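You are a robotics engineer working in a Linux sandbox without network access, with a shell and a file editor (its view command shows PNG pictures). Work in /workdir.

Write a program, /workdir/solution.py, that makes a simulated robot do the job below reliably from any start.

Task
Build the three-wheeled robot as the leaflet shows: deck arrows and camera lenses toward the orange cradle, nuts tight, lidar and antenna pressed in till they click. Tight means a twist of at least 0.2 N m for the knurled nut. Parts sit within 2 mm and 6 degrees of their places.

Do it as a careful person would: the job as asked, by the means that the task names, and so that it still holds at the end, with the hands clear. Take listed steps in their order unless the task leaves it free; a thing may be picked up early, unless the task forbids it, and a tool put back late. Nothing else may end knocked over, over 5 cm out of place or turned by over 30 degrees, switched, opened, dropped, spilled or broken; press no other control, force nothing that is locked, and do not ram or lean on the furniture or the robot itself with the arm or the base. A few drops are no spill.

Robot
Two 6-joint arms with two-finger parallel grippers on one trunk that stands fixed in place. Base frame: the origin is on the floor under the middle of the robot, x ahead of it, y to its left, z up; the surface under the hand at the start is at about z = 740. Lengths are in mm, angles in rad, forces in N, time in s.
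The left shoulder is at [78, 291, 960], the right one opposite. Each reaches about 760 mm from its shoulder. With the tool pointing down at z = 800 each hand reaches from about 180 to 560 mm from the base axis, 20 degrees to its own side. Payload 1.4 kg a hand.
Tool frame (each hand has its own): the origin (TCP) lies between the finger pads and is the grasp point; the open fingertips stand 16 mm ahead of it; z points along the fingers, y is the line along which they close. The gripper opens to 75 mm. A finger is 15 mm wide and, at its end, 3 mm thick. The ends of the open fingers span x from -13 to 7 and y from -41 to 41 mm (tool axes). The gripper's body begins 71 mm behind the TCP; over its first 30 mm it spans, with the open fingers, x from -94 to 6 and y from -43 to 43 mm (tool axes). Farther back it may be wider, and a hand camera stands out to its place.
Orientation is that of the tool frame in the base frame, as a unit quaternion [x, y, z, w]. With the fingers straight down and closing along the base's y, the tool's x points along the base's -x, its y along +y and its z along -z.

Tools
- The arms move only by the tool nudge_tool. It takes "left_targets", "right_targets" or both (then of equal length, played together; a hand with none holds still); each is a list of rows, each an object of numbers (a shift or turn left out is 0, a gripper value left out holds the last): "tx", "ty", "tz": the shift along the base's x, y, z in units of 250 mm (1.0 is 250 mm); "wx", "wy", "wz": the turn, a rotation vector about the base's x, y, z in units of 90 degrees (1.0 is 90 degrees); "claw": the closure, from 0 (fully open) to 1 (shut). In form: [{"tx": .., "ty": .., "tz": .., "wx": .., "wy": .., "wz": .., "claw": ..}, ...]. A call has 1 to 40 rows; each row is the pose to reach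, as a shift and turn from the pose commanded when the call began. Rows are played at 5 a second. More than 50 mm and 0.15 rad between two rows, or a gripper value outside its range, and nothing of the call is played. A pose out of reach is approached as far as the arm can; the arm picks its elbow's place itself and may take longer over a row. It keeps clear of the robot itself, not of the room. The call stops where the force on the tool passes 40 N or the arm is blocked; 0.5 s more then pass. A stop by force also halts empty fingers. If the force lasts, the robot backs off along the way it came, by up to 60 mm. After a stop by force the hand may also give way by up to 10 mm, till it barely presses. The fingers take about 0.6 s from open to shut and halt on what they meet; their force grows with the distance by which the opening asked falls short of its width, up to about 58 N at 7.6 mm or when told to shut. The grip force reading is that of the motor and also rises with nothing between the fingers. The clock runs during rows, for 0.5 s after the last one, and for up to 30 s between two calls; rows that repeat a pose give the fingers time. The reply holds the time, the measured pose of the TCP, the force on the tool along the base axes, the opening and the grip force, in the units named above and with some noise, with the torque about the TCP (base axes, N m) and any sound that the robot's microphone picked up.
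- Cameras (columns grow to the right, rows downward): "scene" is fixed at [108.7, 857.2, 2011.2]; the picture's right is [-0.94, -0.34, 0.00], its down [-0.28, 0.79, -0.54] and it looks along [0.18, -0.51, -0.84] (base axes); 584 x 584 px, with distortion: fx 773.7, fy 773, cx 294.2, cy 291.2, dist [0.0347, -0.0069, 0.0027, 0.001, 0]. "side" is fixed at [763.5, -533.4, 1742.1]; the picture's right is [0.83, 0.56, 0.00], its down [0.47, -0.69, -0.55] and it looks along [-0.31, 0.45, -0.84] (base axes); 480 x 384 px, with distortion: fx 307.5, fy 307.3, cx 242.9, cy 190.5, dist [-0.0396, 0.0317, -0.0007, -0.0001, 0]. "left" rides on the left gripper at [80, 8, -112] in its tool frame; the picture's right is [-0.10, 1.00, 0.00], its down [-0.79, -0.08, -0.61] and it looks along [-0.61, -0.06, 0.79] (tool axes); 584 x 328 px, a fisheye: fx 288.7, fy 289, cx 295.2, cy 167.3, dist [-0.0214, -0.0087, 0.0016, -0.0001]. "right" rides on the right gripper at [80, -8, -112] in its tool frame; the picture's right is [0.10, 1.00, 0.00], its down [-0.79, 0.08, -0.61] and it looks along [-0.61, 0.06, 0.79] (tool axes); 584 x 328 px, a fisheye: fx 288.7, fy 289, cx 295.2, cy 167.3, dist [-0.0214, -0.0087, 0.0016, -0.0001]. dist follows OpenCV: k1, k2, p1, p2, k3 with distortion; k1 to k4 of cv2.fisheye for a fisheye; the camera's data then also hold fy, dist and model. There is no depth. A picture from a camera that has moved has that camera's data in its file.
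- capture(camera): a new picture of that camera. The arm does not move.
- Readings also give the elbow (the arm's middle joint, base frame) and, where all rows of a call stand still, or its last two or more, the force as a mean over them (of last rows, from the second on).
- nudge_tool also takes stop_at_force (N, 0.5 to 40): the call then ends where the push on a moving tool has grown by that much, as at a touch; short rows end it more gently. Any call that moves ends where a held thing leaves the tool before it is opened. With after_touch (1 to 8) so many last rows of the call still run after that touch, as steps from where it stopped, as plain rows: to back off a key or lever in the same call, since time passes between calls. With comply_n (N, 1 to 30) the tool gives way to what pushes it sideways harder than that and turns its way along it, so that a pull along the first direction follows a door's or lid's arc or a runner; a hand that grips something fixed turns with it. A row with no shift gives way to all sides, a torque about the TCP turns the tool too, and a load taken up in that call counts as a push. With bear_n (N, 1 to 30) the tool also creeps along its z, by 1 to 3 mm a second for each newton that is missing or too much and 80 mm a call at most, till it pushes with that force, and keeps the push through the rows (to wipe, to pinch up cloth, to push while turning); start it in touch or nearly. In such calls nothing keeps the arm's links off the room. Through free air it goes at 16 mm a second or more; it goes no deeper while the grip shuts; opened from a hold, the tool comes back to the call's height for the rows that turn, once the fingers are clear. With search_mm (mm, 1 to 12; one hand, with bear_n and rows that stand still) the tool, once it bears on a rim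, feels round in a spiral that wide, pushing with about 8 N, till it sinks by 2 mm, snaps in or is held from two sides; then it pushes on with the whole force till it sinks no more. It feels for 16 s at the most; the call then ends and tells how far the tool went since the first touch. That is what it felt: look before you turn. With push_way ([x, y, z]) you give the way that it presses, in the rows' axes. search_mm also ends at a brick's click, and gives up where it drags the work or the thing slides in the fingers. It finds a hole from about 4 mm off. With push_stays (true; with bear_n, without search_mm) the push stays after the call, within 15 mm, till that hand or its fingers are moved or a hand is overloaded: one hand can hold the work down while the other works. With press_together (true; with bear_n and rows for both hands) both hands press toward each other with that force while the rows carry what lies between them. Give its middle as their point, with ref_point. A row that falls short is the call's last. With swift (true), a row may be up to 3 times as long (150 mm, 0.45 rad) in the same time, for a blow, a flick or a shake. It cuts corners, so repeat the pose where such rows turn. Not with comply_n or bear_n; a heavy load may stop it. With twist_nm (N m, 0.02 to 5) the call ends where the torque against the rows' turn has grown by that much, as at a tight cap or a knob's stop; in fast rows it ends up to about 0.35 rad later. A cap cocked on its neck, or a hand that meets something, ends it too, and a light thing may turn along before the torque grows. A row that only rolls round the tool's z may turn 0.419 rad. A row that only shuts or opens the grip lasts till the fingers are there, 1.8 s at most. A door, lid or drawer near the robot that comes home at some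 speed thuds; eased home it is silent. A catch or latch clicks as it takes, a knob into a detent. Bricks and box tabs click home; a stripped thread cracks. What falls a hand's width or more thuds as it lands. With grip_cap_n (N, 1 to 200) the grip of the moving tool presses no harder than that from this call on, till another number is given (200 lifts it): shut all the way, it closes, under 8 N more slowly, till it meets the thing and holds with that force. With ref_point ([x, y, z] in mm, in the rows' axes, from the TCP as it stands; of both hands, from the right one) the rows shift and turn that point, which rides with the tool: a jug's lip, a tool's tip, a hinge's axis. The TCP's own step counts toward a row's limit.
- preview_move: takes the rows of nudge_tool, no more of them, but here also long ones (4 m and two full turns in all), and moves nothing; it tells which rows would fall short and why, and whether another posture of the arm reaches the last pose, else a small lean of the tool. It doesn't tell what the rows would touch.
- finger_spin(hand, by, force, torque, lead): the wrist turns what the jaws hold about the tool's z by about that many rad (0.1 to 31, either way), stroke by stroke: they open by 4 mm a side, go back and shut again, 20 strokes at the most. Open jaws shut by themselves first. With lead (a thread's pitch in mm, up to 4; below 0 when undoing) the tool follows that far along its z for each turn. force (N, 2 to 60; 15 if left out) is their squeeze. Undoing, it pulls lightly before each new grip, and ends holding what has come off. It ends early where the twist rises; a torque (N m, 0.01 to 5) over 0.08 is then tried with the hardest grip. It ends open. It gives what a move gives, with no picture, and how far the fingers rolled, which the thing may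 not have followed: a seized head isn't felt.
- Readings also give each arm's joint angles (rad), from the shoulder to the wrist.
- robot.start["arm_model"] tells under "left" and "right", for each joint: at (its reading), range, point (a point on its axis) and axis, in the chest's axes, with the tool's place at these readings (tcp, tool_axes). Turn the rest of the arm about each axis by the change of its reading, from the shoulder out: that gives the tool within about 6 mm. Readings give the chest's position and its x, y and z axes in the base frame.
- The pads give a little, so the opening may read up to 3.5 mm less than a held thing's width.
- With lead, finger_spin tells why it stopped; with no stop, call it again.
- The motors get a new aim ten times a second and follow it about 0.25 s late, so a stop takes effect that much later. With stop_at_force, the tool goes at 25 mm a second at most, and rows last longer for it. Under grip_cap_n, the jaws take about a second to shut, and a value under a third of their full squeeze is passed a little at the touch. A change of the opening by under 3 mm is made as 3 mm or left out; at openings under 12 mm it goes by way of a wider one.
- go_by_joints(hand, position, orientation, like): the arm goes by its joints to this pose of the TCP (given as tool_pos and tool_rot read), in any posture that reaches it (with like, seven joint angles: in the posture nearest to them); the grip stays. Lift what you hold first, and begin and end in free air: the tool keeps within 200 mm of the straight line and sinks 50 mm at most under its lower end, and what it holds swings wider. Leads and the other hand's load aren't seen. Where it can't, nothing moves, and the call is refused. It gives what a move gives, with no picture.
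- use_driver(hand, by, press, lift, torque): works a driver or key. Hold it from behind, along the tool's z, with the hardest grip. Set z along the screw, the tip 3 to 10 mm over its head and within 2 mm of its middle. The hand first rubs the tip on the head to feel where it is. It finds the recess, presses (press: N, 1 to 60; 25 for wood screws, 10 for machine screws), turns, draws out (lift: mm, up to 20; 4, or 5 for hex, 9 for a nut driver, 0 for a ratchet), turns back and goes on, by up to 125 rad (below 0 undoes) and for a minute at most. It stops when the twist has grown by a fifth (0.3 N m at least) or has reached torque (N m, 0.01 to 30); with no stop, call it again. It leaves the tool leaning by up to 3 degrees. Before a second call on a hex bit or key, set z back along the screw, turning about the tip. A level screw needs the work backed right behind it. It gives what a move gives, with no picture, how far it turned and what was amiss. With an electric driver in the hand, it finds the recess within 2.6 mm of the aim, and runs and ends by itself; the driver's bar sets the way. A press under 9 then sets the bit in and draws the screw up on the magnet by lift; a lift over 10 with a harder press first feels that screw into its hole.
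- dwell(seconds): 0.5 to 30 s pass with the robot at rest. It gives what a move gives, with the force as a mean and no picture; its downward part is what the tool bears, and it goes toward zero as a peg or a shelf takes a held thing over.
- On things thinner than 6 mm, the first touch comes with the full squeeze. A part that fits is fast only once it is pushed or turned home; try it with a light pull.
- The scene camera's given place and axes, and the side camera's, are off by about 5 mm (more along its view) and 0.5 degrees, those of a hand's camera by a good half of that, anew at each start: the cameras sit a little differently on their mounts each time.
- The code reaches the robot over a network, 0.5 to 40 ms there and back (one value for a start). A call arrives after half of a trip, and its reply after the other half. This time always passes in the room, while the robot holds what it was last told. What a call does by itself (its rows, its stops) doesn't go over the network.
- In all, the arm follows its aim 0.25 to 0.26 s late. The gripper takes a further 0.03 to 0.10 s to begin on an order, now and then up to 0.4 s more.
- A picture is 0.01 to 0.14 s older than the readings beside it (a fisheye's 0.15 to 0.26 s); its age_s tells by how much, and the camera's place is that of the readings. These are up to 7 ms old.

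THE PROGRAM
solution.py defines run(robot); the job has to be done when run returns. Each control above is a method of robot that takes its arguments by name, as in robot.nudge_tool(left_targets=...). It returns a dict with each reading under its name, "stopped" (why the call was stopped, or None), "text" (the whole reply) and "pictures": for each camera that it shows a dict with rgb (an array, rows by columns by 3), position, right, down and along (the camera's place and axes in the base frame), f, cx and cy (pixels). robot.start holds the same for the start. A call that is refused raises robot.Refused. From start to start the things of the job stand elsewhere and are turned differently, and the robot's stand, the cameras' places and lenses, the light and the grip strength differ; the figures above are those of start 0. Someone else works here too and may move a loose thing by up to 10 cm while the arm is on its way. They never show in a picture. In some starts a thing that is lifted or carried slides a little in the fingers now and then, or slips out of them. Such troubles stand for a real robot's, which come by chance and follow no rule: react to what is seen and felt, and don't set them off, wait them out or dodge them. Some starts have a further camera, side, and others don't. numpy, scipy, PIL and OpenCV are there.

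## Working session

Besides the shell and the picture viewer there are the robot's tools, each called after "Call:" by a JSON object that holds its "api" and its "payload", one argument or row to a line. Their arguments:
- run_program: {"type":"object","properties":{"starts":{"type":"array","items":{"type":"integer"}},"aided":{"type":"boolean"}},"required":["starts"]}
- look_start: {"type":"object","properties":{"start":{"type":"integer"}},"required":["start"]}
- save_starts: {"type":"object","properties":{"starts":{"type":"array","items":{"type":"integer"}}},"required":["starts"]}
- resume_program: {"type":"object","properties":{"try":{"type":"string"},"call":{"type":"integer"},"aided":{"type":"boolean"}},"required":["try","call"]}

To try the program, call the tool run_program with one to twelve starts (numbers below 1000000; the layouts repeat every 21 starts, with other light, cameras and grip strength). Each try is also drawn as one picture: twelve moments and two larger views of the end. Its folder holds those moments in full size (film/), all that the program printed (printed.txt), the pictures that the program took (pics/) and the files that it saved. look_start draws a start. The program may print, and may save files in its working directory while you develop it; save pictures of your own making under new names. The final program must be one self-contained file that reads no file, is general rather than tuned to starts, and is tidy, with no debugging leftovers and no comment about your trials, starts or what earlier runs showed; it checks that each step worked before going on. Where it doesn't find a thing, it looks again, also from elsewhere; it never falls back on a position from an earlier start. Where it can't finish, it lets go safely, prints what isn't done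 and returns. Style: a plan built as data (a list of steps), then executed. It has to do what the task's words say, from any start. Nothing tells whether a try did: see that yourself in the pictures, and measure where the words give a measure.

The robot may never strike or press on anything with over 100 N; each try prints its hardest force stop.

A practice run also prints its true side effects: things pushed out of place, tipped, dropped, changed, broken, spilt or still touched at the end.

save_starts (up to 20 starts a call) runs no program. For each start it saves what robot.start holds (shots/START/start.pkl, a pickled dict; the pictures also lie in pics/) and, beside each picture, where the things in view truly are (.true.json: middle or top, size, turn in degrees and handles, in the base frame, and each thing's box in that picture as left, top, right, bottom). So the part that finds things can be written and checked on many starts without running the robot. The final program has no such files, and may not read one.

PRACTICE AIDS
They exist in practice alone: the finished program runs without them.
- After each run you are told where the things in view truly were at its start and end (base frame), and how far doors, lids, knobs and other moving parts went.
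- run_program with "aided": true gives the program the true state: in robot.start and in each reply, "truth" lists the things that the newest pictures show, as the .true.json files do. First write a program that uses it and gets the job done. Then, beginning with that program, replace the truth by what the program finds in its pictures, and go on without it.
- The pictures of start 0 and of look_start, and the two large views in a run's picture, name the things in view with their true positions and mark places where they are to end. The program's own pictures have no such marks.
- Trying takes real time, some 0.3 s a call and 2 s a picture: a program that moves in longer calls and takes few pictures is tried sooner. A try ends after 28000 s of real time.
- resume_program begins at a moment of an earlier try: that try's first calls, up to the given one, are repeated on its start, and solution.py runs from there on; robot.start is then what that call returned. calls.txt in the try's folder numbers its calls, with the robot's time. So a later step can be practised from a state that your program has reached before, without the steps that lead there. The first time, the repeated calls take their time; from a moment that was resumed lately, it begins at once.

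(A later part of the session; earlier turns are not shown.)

```bash
cd /workdir; cat src/j_hands.py; cat src/k_plan.py
```

```text
# ---------------------------------------------------------------- handling

DECKS = ("lower", "upper")
WEIGHTS = {"drive": 1.4, "battery": 1.2, "lower": 0.9, "upper": 0.8, "lidar": 0.8, "computer": 0.5, "stereo": 0.5, "nut": 0.4}
NUT_WIDTH, PITCH, TIGHT = 26.2, 1.0, 0.3


def outline(half_x, half_y, z=0):
    return np.array([(x, y, z) for x in (-half_x, half_x) for y in (-half_y, half_y)])


def circle(radius, z=0, turns=ROUND):
    return carry(turns, [(-radius, 0, z)])[:, 0]


# The points with which a part meets its seat, and how much lower than the last the first of them is held on the way in.
# A part that goes over a stud leans the other way.
FEET = {"drive": (outline(13.5, 17.5, -14.5), 3.6), "battery": (outline(17.6, 35.5), 3.6), "computer": (outline(16.5, 27.6), 3.2),
        "stereo": (outline(11.3, 32.3), 3.2), "lidar": (circle(9), 1.2), "antenna": (circle(3.5), 0.5),
        "short": (circle(3, -15), -0.5), "long": (circle(3, -25), -0.5), "nut": (circle(3), -0.4),
        **{kind: (circle(STUD_OUT, 0, THIRDS), 2.0) for kind in DECKS}}


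@dataclass
class Step:
    """One part and its seat: a frame on the base part, and how far above it the part begins to engage."""
    kind: str
    base: str
    frame: np.ndarray
    entry: float
    drops: tuple = (0,)
    finish: str = "rest"
    catch: float = 3.8


class Hands:
    """Picks parts up, sets them down and seats them."""

    def __init__(self, eyes):
        self.eyes, self.rig, self.sight, self.planner = eyes, eyes.rig, eyes.sight, Planner(eyes.rig)

    def tool_for(self, body, frame):
        """The pose of the tool that puts the part that it holds at this frame."""
        return frame @ inverse(self.sight.belief.values[body])

    def spare(self, arm, body, tool, width, most):
        """The opening that leaves the fingers as much room beside the part as beside all else."""
        openings = np.minimum(width + 2 * np.arange(3.5, most + 0.1, 0.5), OPEN)
        postures, space = arm.joints_for(np.array([backed(tool, height) for height in (0, 12, 25)])), Space(arm, skip=[body])
        room = [min(space.gaps(arm.balls(postures, opening, loaded=False), floor=1).min() + 1.5, (opening - width) / 2)
                for opening in openings]
        return openings[np.argmax(room)]

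    def overlap(self, body, tool):
        """How far the fingertips reach down beside the part."""
        skin = carry(self.sight.where(body), body.shape.skin)
        tips = carry(tool, [(-5, 0, 15), (7, 0, 15)])
        return skin[norm((skin - tips[0])[:, :2], axis=1) < 30, 2].max(initial=0) - tips[:, 2].min()

    def reach(self, arm, body, grasp, width):
        """Brings the open fingers down beside the part; tells whether it stayed where it was meanwhile."""
        def goal():
            return self.sight.where(body) @ grasp

        opening = self.spare(arm, body, goal(), width, 8)
        travel(arm, arm.joints_for(backed(goal(), HOVER)), opening)
        if not self.eyes.check(self.eyes.shoot(arm.hand), body):
            return False
        spare = (opening - width) / 2
        weights = np.diag(1 / np.array([2, min(2, spare / 3), 3, 0.04, 0.06, 0.04])) @ twist_axes(goal()).T
        above = np.clip(self.overlap(body, goal()) + 6, 10, HOVER - 8)
        arm.follow(arm.line(backed(goal(), above)), pace=20)
        if not self.eyes.check(self.eyes.shoot(arm.hand), body):
            return False
        arm.settle(backed(goal(), above), weights, 4)
        arm.follow(arm.line(goal(), 5), pace=10, touching=True)
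        note("pick miss", twist_between(arm.tool, goal()) @ twist_axes(goal()) * np.repeat([1, 57.3], 3), "above", above, "opening", opening)  #dbg
        arm.settle(goal(), np.diag(1 / np.array([1.5, 1.2, 1.5, 0.05, 0.07, 0.05])) @ twist_axes(goal()).T, 3, touching=True)
        if norm(twist_between(arm.tool, goal())[:3]) > 5:
            raise Trouble(f"the fingers do not get down beside the {KINDS[body.kind].name}")
        return True

    def pick(self, body, move):
        arm = move.arm
        if not self.reach(arm, body, move.grasp, move.width):
            return False
        arm.relax()
        arm.grip(0)
        note("gripped", arm.opening, move.width, self.rig.reply[arm.hand + "_gripper_force"])  #dbg
        if not -4.5 < arm.opening - move.width < 2.5:
            raise Trouble(f"the fingers do not hold the {KINDS[body.kind].name} as meant")
        self.sight.attach(body, arm.hand, move.grasp)
        arm.friction.weigh(WEIGHTS.get(body.kind, 0.2))
        arm.rise(HOVER, pace=15)
        self.check_hold(arm)
        return True

    def check_hold(self, arm):
        """Measures anew how the part sits in the fingers."""
        self.sight.loosen_grip(arm.load, spread(1.5, 0.1, 1.5, 0.3, 3, 0.3))
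        if not self.see(arm.load, [arm.hand]):
            note("HOLD not seen")  #dbg
            pass

    def let_go(self, arm, width, rise, cov):
        body = arm.load
        opening = self.spare(arm, body, arm.tool, width, 5)
        arm.relax()
        self.sight.release(body, cov)
        arm.friction.weigh(0)
        arm.grip(opening)
        arm.rise(max(rise, self.overlap(body, arm.tool) + 8))

    def set_down(self, arm, frame, width):
        body = arm.load
        travel(arm, arm.joints_for(shift(z=HOVER) @ self.tool_for(body, frame)))
        self.check_hold(arm)
        arm.follow(arm.line(shift(z=6) @ self.tool_for(body, frame)), pace=20)
        arm.follow(arm.line(shift(z=-4) @ self.tool_for(body, frame), 4), pace=5, touching=True)
        note("set down", twist_between(self.sight.where(body), frame) * np.repeat([1, 57.3], 3))  #dbg
        self.let_go(arm, width, HOVER, spread(2, 2, 2, 3, 3, 3))
        self.eyes.check(self.eyes.shoot(arm.hand), body)

    # ---- seating

    def seat_frame(self, step):
        return self.sight.where(self.eyes.parts(step.base)[0]) @ step.frame

    def seat_frames(self, step):
        """All frames at which the part may be let go, and what each costs."""
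        turns, drops = KINDS[step.kind].turns, np.array(step.drops)
        return (shift(z=drops)[:, None] @ self.seat_frame(step) @ turns).reshape(-1, 4, 4), np.repeat(drops / 24, len(turns))

    def miss(self, body, step):
        """The twist from the part to its seat, turns that don't matter aside."""
        frame, seat, turns = self.sight.where(body), self.seat_frame(step), KINDS[step.kind].turns
        if len(turns) < len(ROUND):
            return min((twist_between(frame, goal) for goal in seat @ turns), key=lambda twist: norm(twist[3:]))
        axis = frame[:3, 2] * (np.sign(frame[2, 2]) if len(turns) > len(ROUND) else 1)
        lean = np.cross(axis, seat[:3, 2])
        return np.r_[seat[:3, 3] - frame[:3, 3], unit(lean) * np.arctan2(norm(lean), axis @ seat[:3, 2])]

    def aligned(self, body, step, height, twist=np.zeros(6)):
        """The pose of the tool that holds the part square over its seat, this far up, but for a twist about its foot."""
        seat, foot = twisted(self.sight.where(body), self.miss(body, step)), self.foot(body, step)
        return self.tool_for(body, twisted(shift(z=height) @ seat, twist_at(self.sight.where(body)[:3, 3] - foot) @ twist))

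    def foot(self, body, step):
        return self.sight.where(body)[:3, 3] + UP * FEET[step.kind][0][0, 2]

    def height(self, body, step):
        return -self.miss(body, step)[2]

    def lean(self, step, way):
        """The turn that dips the part's leading corner, so that it finds the seat first and stops at its far wall."""
        feet, dip = FEET[step.kind]
        feet = (feet * (1, 1, 0)) @ self.seat_frame(step)[:3, :3].T
        slope = np.linalg.pinv(feet)[:, (feet @ way).argmax()]
        return np.cross(UP, slope) * dip / np.ptp(feet @ slope)

    def watch(self, arm, step, way):
        """Brings the other hand's camera to where it sees the seat from another side; gives the cameras to look with."""
        other, target = self.rig.other(arm), carry(self.seat_frame(step), (0, 0, step.entry + SHAPES[step.kind].corners[:, 2].min()))
        view = self.sight.where(self.eyes.album[-1])[:3, 2] * (1, 1, 0)
        try:
            space = Space.beside(other, way)
            other.follow(Space.beside(other).route(space.viewpoint(target, 190, 330, 32, unlike=[unit(view)])))
            return arm.hand, other.hand
        except Trouble:
            return arm.hand,

    def see(self, body, cameras):
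        """Measures the part that a hand holds with these cameras."""
        pictures = [self.eyes.shoot(camera) for camera in cameras]
        for doubt in (spread(0.4, 0.1, 0.4, 0.3, 1, 0.3), spread(3, 0.5, 3, 2, 6, 2), spread(7, 1, 7, 3, 18, 3)):
            self.sight.loosen_grip(body, doubt)
            shares = [self.sight.fit(picture, body, 0.42) for picture in pictures]
            if 0 not in shares or max(share or 0 for share in shares) > 0.55:
                return True
        return any(shares)

    def approach(self, arm, step, cameras):
        """Brings the part just over its seat and a little short of it, moving outward last."""
        body, out = arm.load, arm.outward(self.seat_frame(step)[:3, 3])
        lean, level = self.lean(step, out), step.entry + abs(FEET[step.kind][1]) / 2 + 3
        arm.follow(arm.line(self.aligned(body, step, level + 1, np.r_[-6 * out, lean])), pace=10)
        self.see(body, cameras)
        goal = self.aligned(body, step, level, np.r_[-1.5 * out, lean])
        arm.follow(arm.line(goal), pace=6)
        span = norm(FEET[step.kind][0][0, :2]) * (len(KINDS[step.kind].turns) < len(ROUND))
        weights = np.vstack([np.r_[np.cross(UP, out), 0, 0, 0] / 2, np.r_[0, 0, 0, out] / 0.025, np.r_[0, 0, 0, UP] * span / 0.45])
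        arm.settle(goal, weights @ twist_at(self.foot(body, step) - arm.tool[:3, 3]), 3, usable=(0, 4, 5))
        note("approach", self.state(arm, step), "lean", np.degrees(lean))  #dbg

    def state(self, arm, step):  #dbg
        m, out = self.miss(arm.load, step), arm.outward(self.seat_frame(step)[:3, 3])  #dbg
        m = -twist_at(self.foot(arm.load, step) - self.sight.where(arm.load)[:3, 3]) @ m  #dbg
        return np.r_[m[:3] @ out, m[:3] @ np.cross(UP, out), m[2] - step.entry, np.degrees(m[3:])]  #dbg

    def rub(self, arm, step, depth, advance):
        """Rubs the part from side to side under a light push, and outward, till it is down at this height."""
        body, foot = arm.load, self.foot(arm.load, step)
        out, slopes = arm.outward(foot), arm.jacobian(foot)
        side = np.cross(UP, out)
        ways = np.array([np.r_[out, 0, 0, 0], np.r_[side, 0, 0, 0], np.r_[UP, 0, 0, 0], np.r_[0, 0, 0, UP]]) @ slopes
        outward, across, about = np.zeros((3, 6))
        outward[1:3], across[0] = np.linalg.solve(ways[[0, 2], 1:3], (1, 0)), 1 / ways[1, 0]
        about[[0, 5]] = np.linalg.solve(ways[[1, 3]][:, [0, 5]], (0, 1)) * (step.kind in DECKS)

        def off():
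            miss = twist_at(self.foot(body, step) - self.sight.where(body)[:3, 3]) @ self.miss(body, step)
            return -miss[:3] @ out, -miss[:3] @ side

        press = arm.friction.lag(arm.joints, 1)[1] + radians(0.45)
        aim = arm.reading + arm.friction.lag(arm.joints, np.array([0, 0, -0.8 * bool(advance), 0, 0, 0]))
        aim += slopes[2] * -2 / 1000 / STIFFNESS - off()[1] * across
        swing, last = 7, off()
        for count in range(24):
            fall = np.clip(self.height(body, step) - step.entry - 0.5, 0, 6) + 1.5 * (self.height(body, step) < step.entry - 1.8)
            aloft = self.height(body, step) > step.entry + 0.5
            press += radians(0.12) * (aloft and count > 0)
            aim[1] = arm.reading[1] + press + fall / -ways[2, 1]
            aim += outward * advance * (np.clip(-2.5 - last[0], 0, 2) + (not aloft))
            arm.send([aim + (-1) ** count * swing * across + (-1) ** (count // 2) * radians(2) * about * (not aloft)], pace=4)
            now = off()
            note("  rub", count, self.state(arm, step), "swing", swing, "lag", np.degrees(arm.aim - arm.reading))  #dbg
            if self.height(body, step) < depth:
                return True
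            if now[0] > 3 or not advance and count > 4:
                break
            swing, last = np.clip(swing + 0.4 * (5.5 - abs(now[1] - last[1])) * (count > 0), 4, 15), now
        return False

    def insert(self, arm, step, cameras):
        body = arm.load
        for attempt in range(4):
            self.approach(arm, step, cameras)
            if self.rub(arm, step, step.entry - step.catch, 0.6):
                return
            self.see(body, cameras); note("missed", self.state(arm, step))  #dbg
            arm.follow(arm.line(shift(z=step.entry + 8 - self.height(body, step)) @ arm.tool), pace=8, touching=True)
            self.see(body, cameras)
        raise Trouble(f"the {KINDS[step.kind].name} does not go into its seat")

    def lower(self, arm, step, height):
        """Slides the part down its seat to this height."""
        body = arm.load
        for attempt in range(4):
            arm.follow(arm.line(self.aligned(body, step, height - 4), 6), pace=8, touching=True)
            note("down", self.state(arm, step), self.height(body, step), "to", height)  #dbg
            if self.height(body, step) < height + 2.5 or self.rub(arm, step, height + 2.5, 0):
                return

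    def seat(self, arm, step, move):
        body, drop = arm.load, (move.target - self.seat_frame(step))[2, 3]
        way = arm.joints_for(shift(z=np.linspace(step.entry + 14 - drop, 0, 4)) @ self.tool_for(body, move.target))
        if not np.isfinite(way).all():
            raise Trouble(f"the {KINDS[step.kind].name} is not held so that it reaches its seat")
        travel(arm, way[0])
        self.check_hold(arm)
        cameras = self.watch(arm, step, way[1:])
        self.insert(arm, step, cameras)
        if step.finish == "press":
            self.press(arm, step)
        elif step.finish == "rest":
            self.lower(arm, step, drop)
        self.let_go(arm, move.width, max(step.entry + 12 - drop, 30), np.zeros((6, 6)))
        if step.finish == "screw":
            self.verify(body, step, cameras, drop)
            self.screw(body, step)
            cameras = cameras[:1]
        return self.verify(body, step, cameras)

    def press(self, arm, step):
        """Pushes the part straight down, harder and harder, till it clicks."""
        body, clicks = arm.load, self.rig.clicks
        push = -arm.jacobian(self.foot(body, step))[2] / 1000 / STIFFNESS
        start = arm.reading + arm.friction.lag(arm.joints, np.sign(push) * (abs(push) > 2e-4))
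        for force in (4, 10, 16, 22, 28, 33):
            arm.send([start + push * force] * 2, pace=12)
            note("press", force, self.state(arm, step), self.height(body, step), "F", self.rig.reply[arm.hand + "_force"], self.rig.reply[arm.hand + "_ft_torque"], self.rig.clicks - clicks)  #dbg
            if self.rig.clicks > clicks:
                break
        arm.send([start], pace=20)
        return self.rig.clicks > clicks

    def screw(self, body, step):
        """Turns the nut down stroke by stroke. The pads squeeze it so lightly that they slip once it is tight."""
        arm, tools = self.planner.stroke(body, self.seat_frame(step))
        other, middle, body.seated = self.rig.other(arm), len(tools) // 2, True
        other.follow(Space.beside(other).route(PARKED[other.hand]))

        def path(lift=0):
            return arm.joints_for(pose(at=self.sight.where(body)[:3, 3] + lift * UP) @ tools)

        self.reach(arm, body, inverse(self.sight.where(body)) @ arm.tool_at(path()[middle]), NUT_WIDTH)
        opening, squeeze, advance = arm.opening, 2.0, PITCH / len(ROUND)
        arm.swing(path()[middle - 1::-1], opening)
        for count in range(90):
            postures, twist = path(-1), 0
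            done = int(np.clip((self.height(body, step) - 0.3) / advance, 1, len(tools) - 1))
            arm.swing(postures[1:done + 1], NUT_WIDTH - squeeze)
            while (twist := self.rig.reply[arm.hand + "_ft_torque"][2] - 0.11) < 0.12 and done < len(tools) - 1:
                note("creep", done, self.height(body, step) - done * advance, "M", self.rig.reply[arm.hand + "_ft_torque"])  #dbg
                done += 1
                arm.play(arm.lead(postures[done:done + 1])[0], {}, swift=True)
            note("turned", count, done, "M", self.rig.reply[arm.hand + "_ft_torque"], "F", self.rig.reply[arm.hand + "_force"], arm.opening, self.rig.reply[arm.hand + "_gripper_force"], "lag", np.degrees(arm.aim - arm.reading), "off", twist_between(arm.tool_at(path()[done]), arm.tool)[:3] @ arm.tool[:3, :3])  #dbg
            self.sight.nudge([body], -done * advance * UP, spread(0.01, 0.01, 0.2, 0.01, 0.01, 0.01))
            if twist > TIGHT:
                break
            squeeze += 0.7 * (twist > 0.12)
            arm.swing(path()[done - 1::-1], opening)
            if count % 3 == 2:
                self.sight.fit(self.eyes.shoot(arm.hand), body, 0.4)
                note("height", self.height(body, step))  #dbg
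        arm.swing(path()[done:done + 1], opening)
        arm.rise(HOVER)

    def verify(self, body, step, cameras, height=0):
        """Tells by eye whether the part sits in its seat, or this far up on it."""
        sight, base = self.sight, self.eyes.parts(step.base)[0]
        seat = shift(z=height) @ twisted(sight.where(body), self.miss(body, step))
        sight.tie(body, base, seat, spread(1.5, 1.5, 4, 3, 3, 3))
        shares = [sight.fit(self.eyes.shoot(camera), body, 0.4) for camera in cameras]
        miss = self.miss(body, step) + np.r_[height * UP, 0, 0, 0]
        note("verify", shares, miss * np.repeat([1, 57.3], 3))  #dbg
        body.seated = any(shares) and norm(miss[:3]) < 1.7 and norm(miss[3:]) < radians(4)
        return body.seated

    def place(self, step):
        """Takes a part of the step's kind to its seat, if need be in several moves."""
        for attempt in range(6):
            body = min((body for body in self.eyes.parts(step.kind) if not body.seated),
                       key=lambda body: norm((self.sight.where(body) - self.seat_frame(step))[:3, 3]))
            move = self.planner.plan(body, *self.seat_frames(step), step.entry + 14)
            note("move", move.arm.hand, move.width, move.final, move.target[:3, 3], np.degrees(move.arm.joints_for(self.sight.where(body) @ move.grasp)), np.degrees(move.arm.joints_for(move.target @ move.grasp)))  #dbg
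            self.eyes.keep(0)
            if self.pick(body, move):
                if not move.final:
                    self.set_down(move.arm, move.target, move.width)
                elif self.seat(move.arm, step, move):
                    return
                else:
                    raise Trouble("not seated")
# ---------------------------------------------------------------- the job

PLAN = [
    *(Step("drive", "chassis", third @ shift(78, 0, 45), 11.4) for third in THIRDS),
    *(Step("short", "chassis", third @ shift(-STUD_OUT, 0, 45), 101, (0, 12, 24, 36)) for third in THIRDS),
    Step("lower", "chassis", shift(z=60), 71, (0, 10, 20)),
    Step("computer", "lower", shift(52.1, 0, 4), 7),
    Step("battery", "lower", shift(-8.1, 0, 4), 12),
    *(Step("long", "chassis", third @ shift(-STUD_OUT, 0, 89), 67, (0, 12, 24, 36)) for third in THIRDS),
    Step("upper", "chassis", shift(z=114), 17),
    *(Step("nut", "chassis", third @ shift(-STUD_OUT, 0, 118), 13, (6.7,), "screw") for third in THIRDS),
    Step("antenna", "upper", shift(-30.2, 52, 12.6), 10, finish="press"),
    Step("lidar", "upper", shift(z=8.7), 8.3, finish="press"),
    Step("stereo", "upper", shift(57.9, 0, 4), 7),
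]
```

```bash
cd /workdir; cat src/a_math.py src/b_shapes.py src/c_parts.py
```

```text
"""Builds the three-wheeled robot of the leaflet with two soft arms.

Every part has a model of convex solids. Fitting these models to the edges in the pictures tells where
the parts are and, in the same filter, how far the arms truly are from their readings. A planner picks
hand and grasp so that both the pick and the seat can be reached, by way of the bench where need be.
PLAN lists the leaflet's steps; each is checked by eye and by feel before the next one begins.
Lengths are in mm, angles in rad unless a name or a call says degrees.
"""
import itertools
from contextlib import suppress
from dataclasses import dataclass

import cv2
import numpy as np
from numpy import radians
from numpy.lib.stride_tricks import sliding_window_view
from numpy.linalg import norm
from scipy.spatial import ConvexHull
from scipy.spatial.distance import cdist
from scipy.spatial.transform import Rotation

BENCH = 740.0
UP = np.array([0.0, 0.0, 1.0])
HANDS = ("left", "right")


# ---------------------------------------------------------------- poses

def pose(rotation=np.eye(3), at=(0, 0, 0)):
    rotation, at = np.asarray(rotation, float), np.asarray(at, float)
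    out = np.zeros(np.broadcast_shapes(rotation.shape[:-2], at.shape[:-1]) + (4, 4))
    out[..., :3, :3], out[..., :3, 3], out[..., 3, 3] = rotation, at, 1
    return out


def turn(axis, angle):
    """The pose (or poses) turned about x, y or z."""
    angle = np.asarray(angle, float)
    i, j = {"x": (1, 2), "y": (2, 0), "z": (0, 1)}[axis]
    out = np.tile(np.eye(4), angle.shape + (1, 1))
    out[..., i, i] = out[..., j, j] = np.cos(angle)
    out[..., j, i], out[..., i, j] = np.sin(angle), -np.sin(angle)
    return out


def shift(x=0.0, y=0.0, z=0.0):
    return pose(at=np.stack(np.broadcast_arrays(x, y, z), -1))


def inverse(frame):
    back = np.swapaxes(frame[..., :3, :3], -1, -2)
    return pose(back, -(back @ frame[..., :3, 3:])[..., 0])


def carry(frame, points):
    """Points of a frame (or of each of several) in the frame's parent."""
    return np.asarray(points, float) @ np.swapaxes(frame[..., :3, :3], -1, -2) + (
        frame[..., None, :3, 3] if frame.ndim > 2 else frame[:3, 3])


def spin(vector):
    return Rotation.from_rotvec(vector).as_matrix()


def twisted(frame, twist):
    """The frame shifted by twist[:3] and turned about its own origin by twist[3:], in its parent's axes."""
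    return pose(spin(twist[..., 3:]) @ frame[:3, :3], frame[:3, 3] + twist[..., :3])


def twist_between(start, end):
    return np.r_[end[:3, 3] - start[:3, 3], Rotation.from_matrix(end[:3, :3] @ start[:3, :3].T).as_rotvec()]


def twist_at(offset):
    """Takes a twist to a point that lies at this offset from the twist's own."""
    out = np.eye(6)
    out[:3, 3:] = np.cross(np.eye(3), offset).T
    return out


def twist_axes(frame):
    return np.kron(np.eye(2), frame[:3, :3])


def unit(vectors):
    return vectors / np.maximum(norm(vectors, axis=-1, keepdims=True), 1e-12)


def spread(*sigmas):
    """Covariance of a pose from its spread in x, y, z (mm) and about x, y, z (degrees)."""
    return np.diag(np.r_[sigmas[:3], radians(sigmas[3:])] ** 2)


# ---------------------------------------------------------------- arm geometry

SIDE = {"left": -1, "right": 1}
JOINT_LOW = np.array([-2.55, -1.535, 0.035, -1.535, -1.535, -2.059])
JOINT_HIGH = np.array([2.55, 2.059, 3.054, 1.535, 1.535, 2.059])
LINKS = np.array([(0, 0, 0), (20, 0, 0), (0, 0, 264), (-60, 0, 245), (0, 0, 74), (0, 0, 0), (44, 0, 166.3)], float)
JOINT_AXES = "zyyyxz"


def arm_base(hand):
    return np.array([60.0, -300.0 * SIDE[hand], 960.0])


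def arm_frames(hand, joints):
    """The frames of the six joints and of the tool."""
    frame, frames = pose(at=arm_base(hand)), []
    for k, axis in enumerate(JOINT_AXES):
        frame = frame @ pose(at=LINKS[k]) @ turn(axis, joints[..., k])
        frames.append(frame)
    return frames + [frame @ pose(at=LINKS[6])]


def tool_at(hand, joints):
    return arm_frames(hand, joints)[-1]


def jacobian(hand, joints, point):
    frames = arm_frames(hand, joints)
    axes = np.array([frame[:3, "xyz".index(axis)] for frame, axis in zip(frames, JOINT_AXES)])
    levers = point - np.array([frame[:3, 3] for frame in frames[:6]])
    return np.vstack([np.cross(axes, levers).T, axes.T])


def joints_for(hand, tool):
    """Joint angles for tool poses; nan where the arm is too short."""
    wrist = tool[..., :3, 3] - tool[..., :3, :3] @ LINKS[6] - arm_base(hand)
    heading = np.arctan2(wrist[..., 1], wrist[..., 0])
    m = turn("z", -heading) @ tool
    pitch = np.arctan2(m[..., 0, 2], m[..., 2, 2]) % (2 * np.pi)
    out = np.hypot(wrist[..., 0], wrist[..., 1]) - LINKS[1, 0] - LINKS[4, 2] * np.sin(pitch)
    high = wrist[..., 2] - LINKS[4, 2] * np.cos(pitch)
    upper, fore = norm(LINKS[2]), norm(LINKS[3])
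    cosine = (out ** 2 + high ** 2 - upper ** 2 - fore ** 2) / (2 * upper * fore)
    bend = np.arccos(np.where(abs(cosine) <= 1, cosine, np.nan))
    shoulder = np.arctan2(out, high) - np.arctan2(fore * np.sin(bend), upper + fore * np.cos(bend))
    elbow = bend + np.arctan2(-LINKS[3, 0], LINKS[3, 2])
    return np.stack([heading, shoulder, elbow, pitch - shoulder - elbow,
                     -np.arcsin(np.clip(m[..., 1, 2], -1, 1)), np.arctan2(m[..., 1, 0], m[..., 1, 1])], -1)


def gravity_load(hand, joints):
    """Roughly the arm's own weight on each joint, N m."""
    frames = arm_frames(hand, joints)
    masses = [(1, 1.4, (0, 0, 132)), (2, 1.0, (-45, 0, 125)), (3, 0.45, (45, 0, 65)), (5, 0.9, (3, 0, 50))]
    load = np.zeros(6)
    for link, mass, middle in masses:
        load[:link + 1] -= 0.00981 * mass * jacobian(hand, joints, carry(frames[link], middle))[2, :link + 1]
    return load


# ---------------------------------------------------------------- shapes

# Tones of a face that looks up (brightness and two colour differences, the bench being 1, 0, 0), then
# how much its brightness and its hue vary.
MATERIALS = {
    "unknown": (0.85, 0.01, 0.02, 0.6, 0.08), "bench": (1, 0, 0, 0.13, 0.016), "shadow": (0.8, 0, 0, 0.16, 0.018),
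    "gloom": (0.6, 0, 0, 0.35, 0.02), "fixture": (1.13, 0.01, 0.01, 0.22, 0.016), "gripper": (0.55, 0.01, 0.01, 0.3, 0.02),
    "black": (0.47, 0, 0, 0.3, 0.02), "ink": (0.28, 0, -0.01, 0.3, 0.03), "dark": (0.6, 0, 0, 0.2, 0.018),
    "hole": (0.3, 0.01, 0.02, 0.65, 0.06), "rubber": (0.43, 0, -0.01, 0.32, 0.035), "rim": (0.4, -0.07, -0.04, 0.45, 0.08),
    "steel": (1.05, 0.01, 0, 0.33, 0.016), "alloy": (1.4, 0.02, 0.01, 0.24, 0.016), "case": (0.8, 0, 0, 0.2, 0.018),
    "plate": (1.68, 0.04, 0.03, 0.16, 0.02), "white": (1.72, 0.04, 0.05, 0.14, 0.02), "label": (1.6, 0.03, 0.05, 0.35, 0.05),
    "paper": (1.55, 0.07, 0.1, 0.28, 0.025), "wood": (0.86, 0.1, 0.21, 0.28, 0.04), "teal": (0.97, -0.33, -0.16, 0.16, 0.06),
    "orange": (1.07, 0.48, 0.52, 0.25, 0.1), "red": (0.67, 0.5, 0.3, 0.22, 0.1), "brass": (1.05, 0.17, 0.45, 0.33, 0.07),
    "yellow": (1.34, 0.21, 0.72, 0.18, 0.08), "purple": (0.78, 0.16, -0.26, 0.22, 0.04),
    "fins": (0.66, 0.15, -0.25, 0.25, 0.04), "blue": (0.55, -0.1, -0.24, 0.25, 0.1),
}
MATERIAL = {name: index for index, name in enumerate(MATERIALS)}
MATERIAL_TABLE = np.array(list(MATERIALS.values()), np.float32)
TO_TONES = np.array([[1 / 3, 1 / 3, 1 / 3], [0.6, -0.6, 0], [0.3, 0.3, -0.6]]).T


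def lit(material, upness):
    """Tones of a material on a face whose normal has this upward part."""
    light = np.clip(0.5 + 0.5 * upness, 0.42, 1).astype(np.float32)
    return MATERIAL_TABLE[material, :3] * light[..., None] ** np.array([1, 0.7, 0.7], np.float32)


def shades(tones):
    """Tones as the log of the brightness and a hue that hardly depends on it."""
    return np.concatenate([np.log(tones[..., :1] + 0.08), tones[..., 1:] / (tones[..., :1] + 0.15)], -1)


def likeness(seen, expected, material):
    """Log likelihood of the shades seen where a material should show the expected ones."""
    bright, hue = MATERIAL_TABLE[material, 3], MATERIAL_TABLE[material, 4]
    miss = (seen - expected) ** 2
    return -np.log(bright * hue * hue) - 3.5 * np.log1p((miss[..., 0] / bright ** 2 + (miss[..., 1] + miss[..., 2]) / hue ** 2) / 4)


def prism(outline, bottom, top, material):
    return np.array([(x, y, z) for z in (bottom, top) for x, y in outline], float), material


def box(xs, ys, zs, material):
    return prism(list(itertools.product(xs, ys)), *zs, material)


def cylinder(radius, bottom, top, material, at=(0, 0), top_radius=None, sides=24):
    angles = np.arange(sides) * 2 * np.pi / sides
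    ring = np.c_[np.cos(angles), np.sin(angles), 0 * angles] * 2 / (1 + np.cos(np.pi / sides))
    return np.vstack([ring * radius + (*at, bottom), ring * (top_radius or radius) + (*at, top)]), material


def moved(frame, solids):
    return [(carry(frame, points), material) for points, material in solids]


def threefold(solids):
    return [solid for k in range(3) for solid in moved(turn("z", k * 2 * np.pi / 3), solids)]


class Shape:
    """Convex solids, with points along their edges and over their faces."""

    def __init__(self, solids, step=2.0):
        self.solids = solids
        self.corners = np.vstack([points for points, _ in solids])
        self.middle = (self.corners.min(0) + self.corners.max(0)) / 2
        self.radius = norm(self.corners - self.middle, axis=1).max()
        planes, edges, faces, first = [], [], [], 0
        for points, material in solids:
            hull = ConvexHull(points)
            face = np.argmax(abs(hull.equations[:, None] - hull.equations).max(2) < 1e-4, axis=1)
            planes.append(hull.equations[np.unique(face)])
            for i, neighbours in enumerate(hull.neighbors):
                for j in neighbours[(neighbours > i) & (face[neighbours] != face[i])]:
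                    a, b = np.intersect1d(hull.simplices[i], hull.simplices[j])
                    count = max(1, int(norm(points[a] - points[b]) / step))
                    edges += [(first + a, first + b, (k + 0.5) / count, *hull.equations[i, :3], *hull.equations[j, :3])
                              for k in range(count)]
                faces.append((points[hull.simplices[i]], hull.equations[i, :3], MATERIAL[material]))
            first += len(points)
        self.planes = np.vstack(planes)
        self.starts = np.cumsum([0] + [len(p) for p in planes[:-1]])
        self.plane_solid = np.repeat(np.arange(len(planes)), [len(p) for p in planes])
        self.materials = np.array([MATERIAL[material] for _, material in solids])
        edges = np.array(edges)
        self.edge_ends, self.edge_part = edges[:, :2].astype(int), edges[:, 2:3]
        a, b = self.corners[self.edge_ends.T]
        self.edge_points, self.edge_ways = a + (b - a) * self.edge_part, unit(b - a)
        self.edge_faces = edges[:, 3:6], edges[:, 6:9]
        self.edge_round = (edges[:, 3:6] * edges[:, 6:9]).sum(1) > 0.85
        self._cover(faces)

    def _cover(self, faces, count=6000, keep=700):
        """Spreads points over the outside, more densely on the scarcer materials, so that any first few cover it evenly."""
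        corners, normals, materials = (np.array(column) for column in zip(*faces))
        areas = norm(np.cross(corners[:, 1] - corners[:, 0], corners[:, 2] - corners[:, 0]), axis=1) / 2
        random = np.random.default_rng(0)
        face = random.choice(len(areas), count, p=areas / areas.sum())
        points = (corners[face] * random.dirichlet((1, 1, 1), count)[..., None]).sum(1)
        outer = self.distance(points + 0.02 * normals[face]) > 0
        points, normals, materials = points[outer], normals[face[outer]], materials[face[outer]]
        self.material_areas = np.bincount(materials) * areas.sum() / count
        features = np.c_[points, 0.15 * self.radius * normals, 99 * materials].astype(np.float32)
        density, apart, order = self.material_areas[materials] ** -0.4, np.full(len(points), np.inf), [0]
        while len(order) < keep:
            apart = np.minimum(apart, cdist(features[order[-1:]], features, "sqeuclidean")[0] * density)
            order.append(apart.argmax())
        self.skin, self.skin_normals, self.skin_materials = points[order], normals[order], materials[order]

    def skin_areas(self, count=None):
        """The area that each of the first points of the skin stands for."""
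        materials = self.skin_materials[:count]
        return self.material_areas[materials] / np.bincount(materials)[materials]

    def distance(self, points):
        """Distance from the surface, negative inside (too small off corners)."""
        planes, points = self.planes.astype(np.float32), points.astype(np.float32).T
        return np.min([(part[:, :3] @ points + part[:, 3:]).max(0) for part in np.split(planes, self.starts[1:])], 0)

    def hit(self, origin, ways):
        """Depth (inf for a miss), material and normal at which rays from one point meet the shape."""
        heights = (self.planes[:, :3] @ origin + self.planes[:, 3]).astype(np.float32)
        slopes = (ways @ self.planes[:, :3].T).astype(np.float32) + np.float32(1e-12)
        depths = -heights / slopes
        entries = np.where(slopes < 0, depths, -np.inf)
        enter = np.maximum.reduceat(entries, self.starts, axis=1)
        leave = np.minimum.reduceat(np.where(slopes < 0, np.inf, depths), self.starts, axis=1)
        enter = np.where((enter < leave) & (enter > 0), enter, np.inf)
        solid = enter.argmin(1)
        plane = np.where(self.plane_solid == solid[:, None], entries, -np.inf).argmax(1)
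        return enter.min(1), self.materials[solid], self.planes[plane, :3]


# ---------------------------------------------------------------- the kit, the station and the hand

STUD_OUT, STUD_TOP = 66.0, 131.0
THIRDS = turn("z", np.arange(3) * 2 * np.pi / 3)
STATION = turn("z", np.pi)
LYING = turn("y", np.pi / 2)
BENCH_AREA = np.array([(-235, -620), (465, 615)])
DECK_RACKS = np.array([(45, 235, 12), (45, -235, 12)])


def hexagon(far, near):
    half = (near - far / 2) / np.sin(np.pi / 3)
    return np.vstack(carry(THIRDS, [(far, -half, 0), (far, half, 0)]))[:, :2]


def cradle(material):
    return [box(xs, (side * inner, side * 22.2), (29.9, 41.3), material) for side in (-1, 1)
            for xs, inner in (((59.9, 96.2), 18.7), ((59.9, 63.3), 14.1), ((92.7, 96.2), 14.1))]


def rim(middle, half_x, half_y, top, material):
    """A rectangular frame on a deck, given by its inner half sizes."""
    wall = 2.25
    x0, x1, y = middle - half_x, middle + half_x, half_y + wall
    return [box(xs, ys, (3.5, top), material) for xs, ys in (
        ((x0 - wall, x0), (-y, y)), ((x1, x1 + wall), (-y, y)),
        ((x0 - wall, x1 + wall), (half_y, y)), ((x0 - wall, x1 + wall), (-y, -half_y)))]


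def deck(material, arrows):
    solids = [cylinder(86.05, 0, 3.5, material, sides=72),
              *threefold([cylinder(3.25, 1, 3.55, "hole", (-STUD_OUT, 0), sides=12)])]
    for x, y in arrows:
        solids += [prism([(x, y - 13.2), (x, y + 13.2), (x + 15.6, y)], 1, 3.6, "orange"),
                   box((x - 10.3, x), (y - 4.8, y + 4.8), (1, 3.6), "orange")]
    return solids


def spacer(half, material):
    return [cylinder(7, -half, half, material), cylinder(3.05, -half - 0.05, half + 0.05, "hole", sides=12)]


# Sections of a finger: z, x from, x to, gap to the pad's plane, thickness at the front and at the back.
FINGER = np.array([(14.3, -4.6, 6.6, 0, 2.7, 2), (-12.4, -28.9, 6.6, 0.35, 7.5, 3), (-40, -60, 7.1, 2.1, 18.4, 7)])


def finger(side):
    sections = [[(front, side * gap, z), (front, side * thick, z), (back, side * gap, z), (back, side * thin, z)]
                for z, back, front, gap, thick, thin in FINGER]
    return [(np.array(a + b), "gripper") for a, b in zip(sections, sections[1:])]


def racks():
    """The racks on the bench, from the middle of the chassis, whose orange cradle points along -x."""
    solids = [box((-158, -121), (165, 385), (0, 16), "fixture"), box((-188, -163), (-406, -135), (0, 6), "fixture"),
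              box((-20, 110), (-408, -372), (0, 14.5), "fixture"), box((-25, 115), (-418, -360), (0, 4), "fixture")]
    solids += [box((-5, 95), (y - 5, y + 5), (0, 12), "fixture") for y in (-280, -190, 190, 280)]
    solids += [cylinder(2.5, 6, 20, "steel", (-175, -155 - 46 * k), sides=8) for k in range(6)]
    return solids


SOLIDS = {
    "chassis": [prism(hexagon(96.7, 80), 25.9, 29.9, "plate"), prism(hexagon(92.7, 75.8), 0, 25.9, "wood"),
                *cradle("orange"), *threefold(cradle("black"))[6:],
                *threefold([cylinder(2.85, 29.9, 130.6, "steel", (-STUD_OUT, 0), sides=16),
                            box((-89.8, -81), (-14.75, 14.75), (26.4, 33.4), "dark"),
                            box((-89.8, -75.8), (-14.75, 14.75), (0, 26.4), "wood")])],
    "racks": racks(),
    "trunk": [box((-80, 167), (-433, 433), (798, 861), "unknown"), box((-80, 110), (-300, 300), (0, 798), "unknown"),
              cylinder(32, 861, 1900, "unknown", (-48, 0), sides=8),
              *(cylinder(46, 861, 985, "unknown", arm_base(hand)[:2], sides=8) for hand in HANDS)],
    "leaflet": [box((0, 192), (-210, 210), (0, 3), "paper"),
                *moved(turn("y", radians(29.5)), [box((0, 3), (-210, 210), (1, 303), "paper")]),
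                (np.array([(x, y, z) for x, z in ((6, 3), (190, 3), (125, 210)) for y in (-140, 140)], float), "unknown")],
    "drive": [box((-13.55, 13.55), (-17.55, 17.55), (-14.45, 14.45), "alloy"),
              *moved(LYING, [cylinder(11.9, -43.7, -13.55, "steel"), cylinder(11.9, -51.5, -43.7, "black"),
                             cylinder(25.6, 19, 39.5, "rubber"), cylinder(19, 19, 40, "blue")])],
    "short": spacer(15, "ink"),
    "long": spacer(25, "red"),
    "lower": [*deck("teal", [(-12.8, -62.2), (-12.8, 62.2)]), *rim(-8.1, 18.95, 36.95, 16, "rim"),
              *rim(52.1, 17.95, 28.95, 11, "rim")],
    "upper": [*deck("white", [(-27.5, -50.1)]), *rim(57.9, 12.9, 33.9, 11, "black"),
              cylinder(18.5, 3.5, 17, "black", sides=32), cylinder(10.1, 3.5, 17.05, "hole"),
              cylinder(7.5, 3.5, 12.6, "brass", (-30.2, 52)), cylinder(3.6, 3.5, 12.65, "hole", (-30.2, 52), sides=12)],
    "nut": [cylinder(13.1, 6.3, 17, "brass"), cylinder(5.9, 0, 6.3, "brass"), cylinder(2.8, -0.05, 17.05, "hole", sides=12)],
    "battery": [box((-17.65, 17.65), (-35.5, 35.5), (0, 30), "yellow"), box((-12, 12), (-25, 25), (1, 30.1), "label")],
    "computer": [box((-16.5, 16.5), (-27.6, 27.6), (0, 16.7), "purple"), box((-12.9, 12.9), (-22.5, 22.5), (16.7, 22), "fins")],
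    "stereo": [box((-11.3, 11.3), (-32.3, 32.3), (0, 27.95), "case"), box((-11.25, 11.25), (-32.25, 32.25), (1, 28), "fixture"),
               box((0, 11.4), (-30, 30), (10.9, 25.5), "black")],
    "lidar": [cylinder(9.1, 0, 8.3, "black"), cylinder(24.65, 8.3, 22.3, "dark", sides=32),
              cylinder(23.1, 22.3, 43.35, "black", sides=32), cylinder(23.05, 23, 43.4, "dark", sides=32)],
    "antenna": [cylinder(6.35, 0, 24.4, "black", sides=16), cylinder(4.6, 24.4, 78, "black", top_radius=3.6, sides=16)],
    "finger+": finger(1),
    "finger-": finger(-1),
    "palm": [box((-98, 10), (-66, 66), (-75, -38), "unknown"), cylinder(33, -260, -75, "unknown", (-44, 0), sides=8),
             box((-20, 68), (-12, 12), (-122, -106), "unknown")],
}
SHAPES = {kind: Shape(solids) for kind, solids in SOLIDS.items()}

UPRIGHT = np.eye(4)[None]
TUMBLES = np.concatenate([turn("x", radians([90, 180, 270])), turn("y", radians([90, 270]))])
ROUND = turn("z", np.arange(24) * np.pi / 12)
HALF_TURNS = turn("z", np.array([0, np.pi]))
ROUND_BOTH_WAYS = np.concatenate([ROUND, ROUND @ turn("x", np.pi)])


@dataclass
class Kind:
    """What the bodies of one shape have in common."""
    name: str
    stances: np.ndarray
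    turns: np.ndarray
    tilts: float = radians(2)
    raised: float = 1.0
    swing: float = np.pi


KINDS = {
    "chassis": Kind("chassis", STATION[None], UPRIGHT, radians(0.01), 0, 0.6),
    "leaflet": Kind("leaflet", UPRIGHT, UPRIGHT, radians(0.01), 0, 0.6),
    "lower": Kind("lower deck", UPRIGHT, UPRIGHT, radians(6)),
    "upper": Kind("upper deck", UPRIGHT, UPRIGHT, radians(6)),
    "battery": Kind("battery", UPRIGHT, HALF_TURNS),
    "computer": Kind("computer", UPRIGHT, HALF_TURNS),
    "drive": Kind("drive unit", turn("y", radians([-11.3, 0])), UPRIGHT, radians(12)),
    "lidar": Kind("lidar", UPRIGHT, ROUND),
    "antenna": Kind("antenna", np.array([np.eye(4), turn("y", radians(91))]), ROUND),
    "long": Kind("long spacer", np.array([np.eye(4), LYING]), ROUND_BOTH_WAYS, radians(6)),
    "nut": Kind("nut", UPRIGHT, ROUND),
    "stereo": Kind("stereo camera", UPRIGHT, UPRIGHT),
    "short": Kind("short spacer", np.array([np.eye(4), LYING]), ROUND_BOTH_WAYS, radians(6)),
}


def finger_balls():
    """Balls (x, y, z, radius) that fill the finger on the side of +y, its pad at y = 0."""
    balls = []
    for z in (14.5, 11, 7, 3, -2, -8, -15, -23, -32, -42, -52):
        back = np.interp(-z, (-16, 12.4, 40, 52), (-5, -29, -60, -96))
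        radius = np.interp(-z, (-16, 12.4, 40, 52), (1.5, 3.7, 9.2, 12))
        count = int((7 - back - 2 * radius) / max(4, 1.5 * radius)) + 2
        balls += [(x, radius, z, radius) for x in np.linspace(back + radius, 7 - radius, count)]
    return np.array(balls)


FINGER_BALLS = finger_balls()
PALM_BALLS = np.array([(x, y, -66, 12) for x in np.linspace(-85, -2, 6) for y in np.linspace(-32, 32, 5)]
                      + [(x, y, -88, 14) for x in np.linspace(-80, -8, 4) for y in (-29, 0, 29)]
                      + [(-44, 0, z, 31) for z in (-110, -135, -165)] + [(x, 0, -114, 7) for x in range(0, 70, 12)])


def hand_balls(hand, opening):
    """Balls that fill a hand, in its tool frame. They swell away from the tips, where the hand's place is less sure."""
    one = FINGER_BALLS + (0, opening / 2, 0, 0)
    balls = np.vstack([one, one * (1, -1, 1, 1), PALM_BALLS, (82, -8 * SIDE[hand], -115, 16)])
    balls[:, 3] += 0.025 * np.maximum(np.hypot(balls[:, 0], balls[:, 2]) - 30, 0)
    return balls


def link_balls(hand, joints):
    """Balls along the wrist and the arm, in the base frame."""
    frames = arm_frames(hand, joints)
    along = [(3, [(-62, 0, 74, 33), (0, 0, 30, 38), (0, 0, 0, 42)]),
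             (2, [(-60 * min(1, 3 * u), 0, 245 * u, 45) for u in (0, 0.2, 0.4, 0.6, 0.8)]),
             (1, [(0, 0, 264 * u, 48) for u in (0.55, 0.78)])]
    return np.concatenate([placed(frames[link], np.array(balls, float)) for link, balls in along], -2)


def placed(frame, balls):
    middles = carry(frame, balls[:, :3])
    return np.concatenate([middles, np.broadcast_to(balls[:, 3:], middles.shape[:-1] + (1,))], -1)
```

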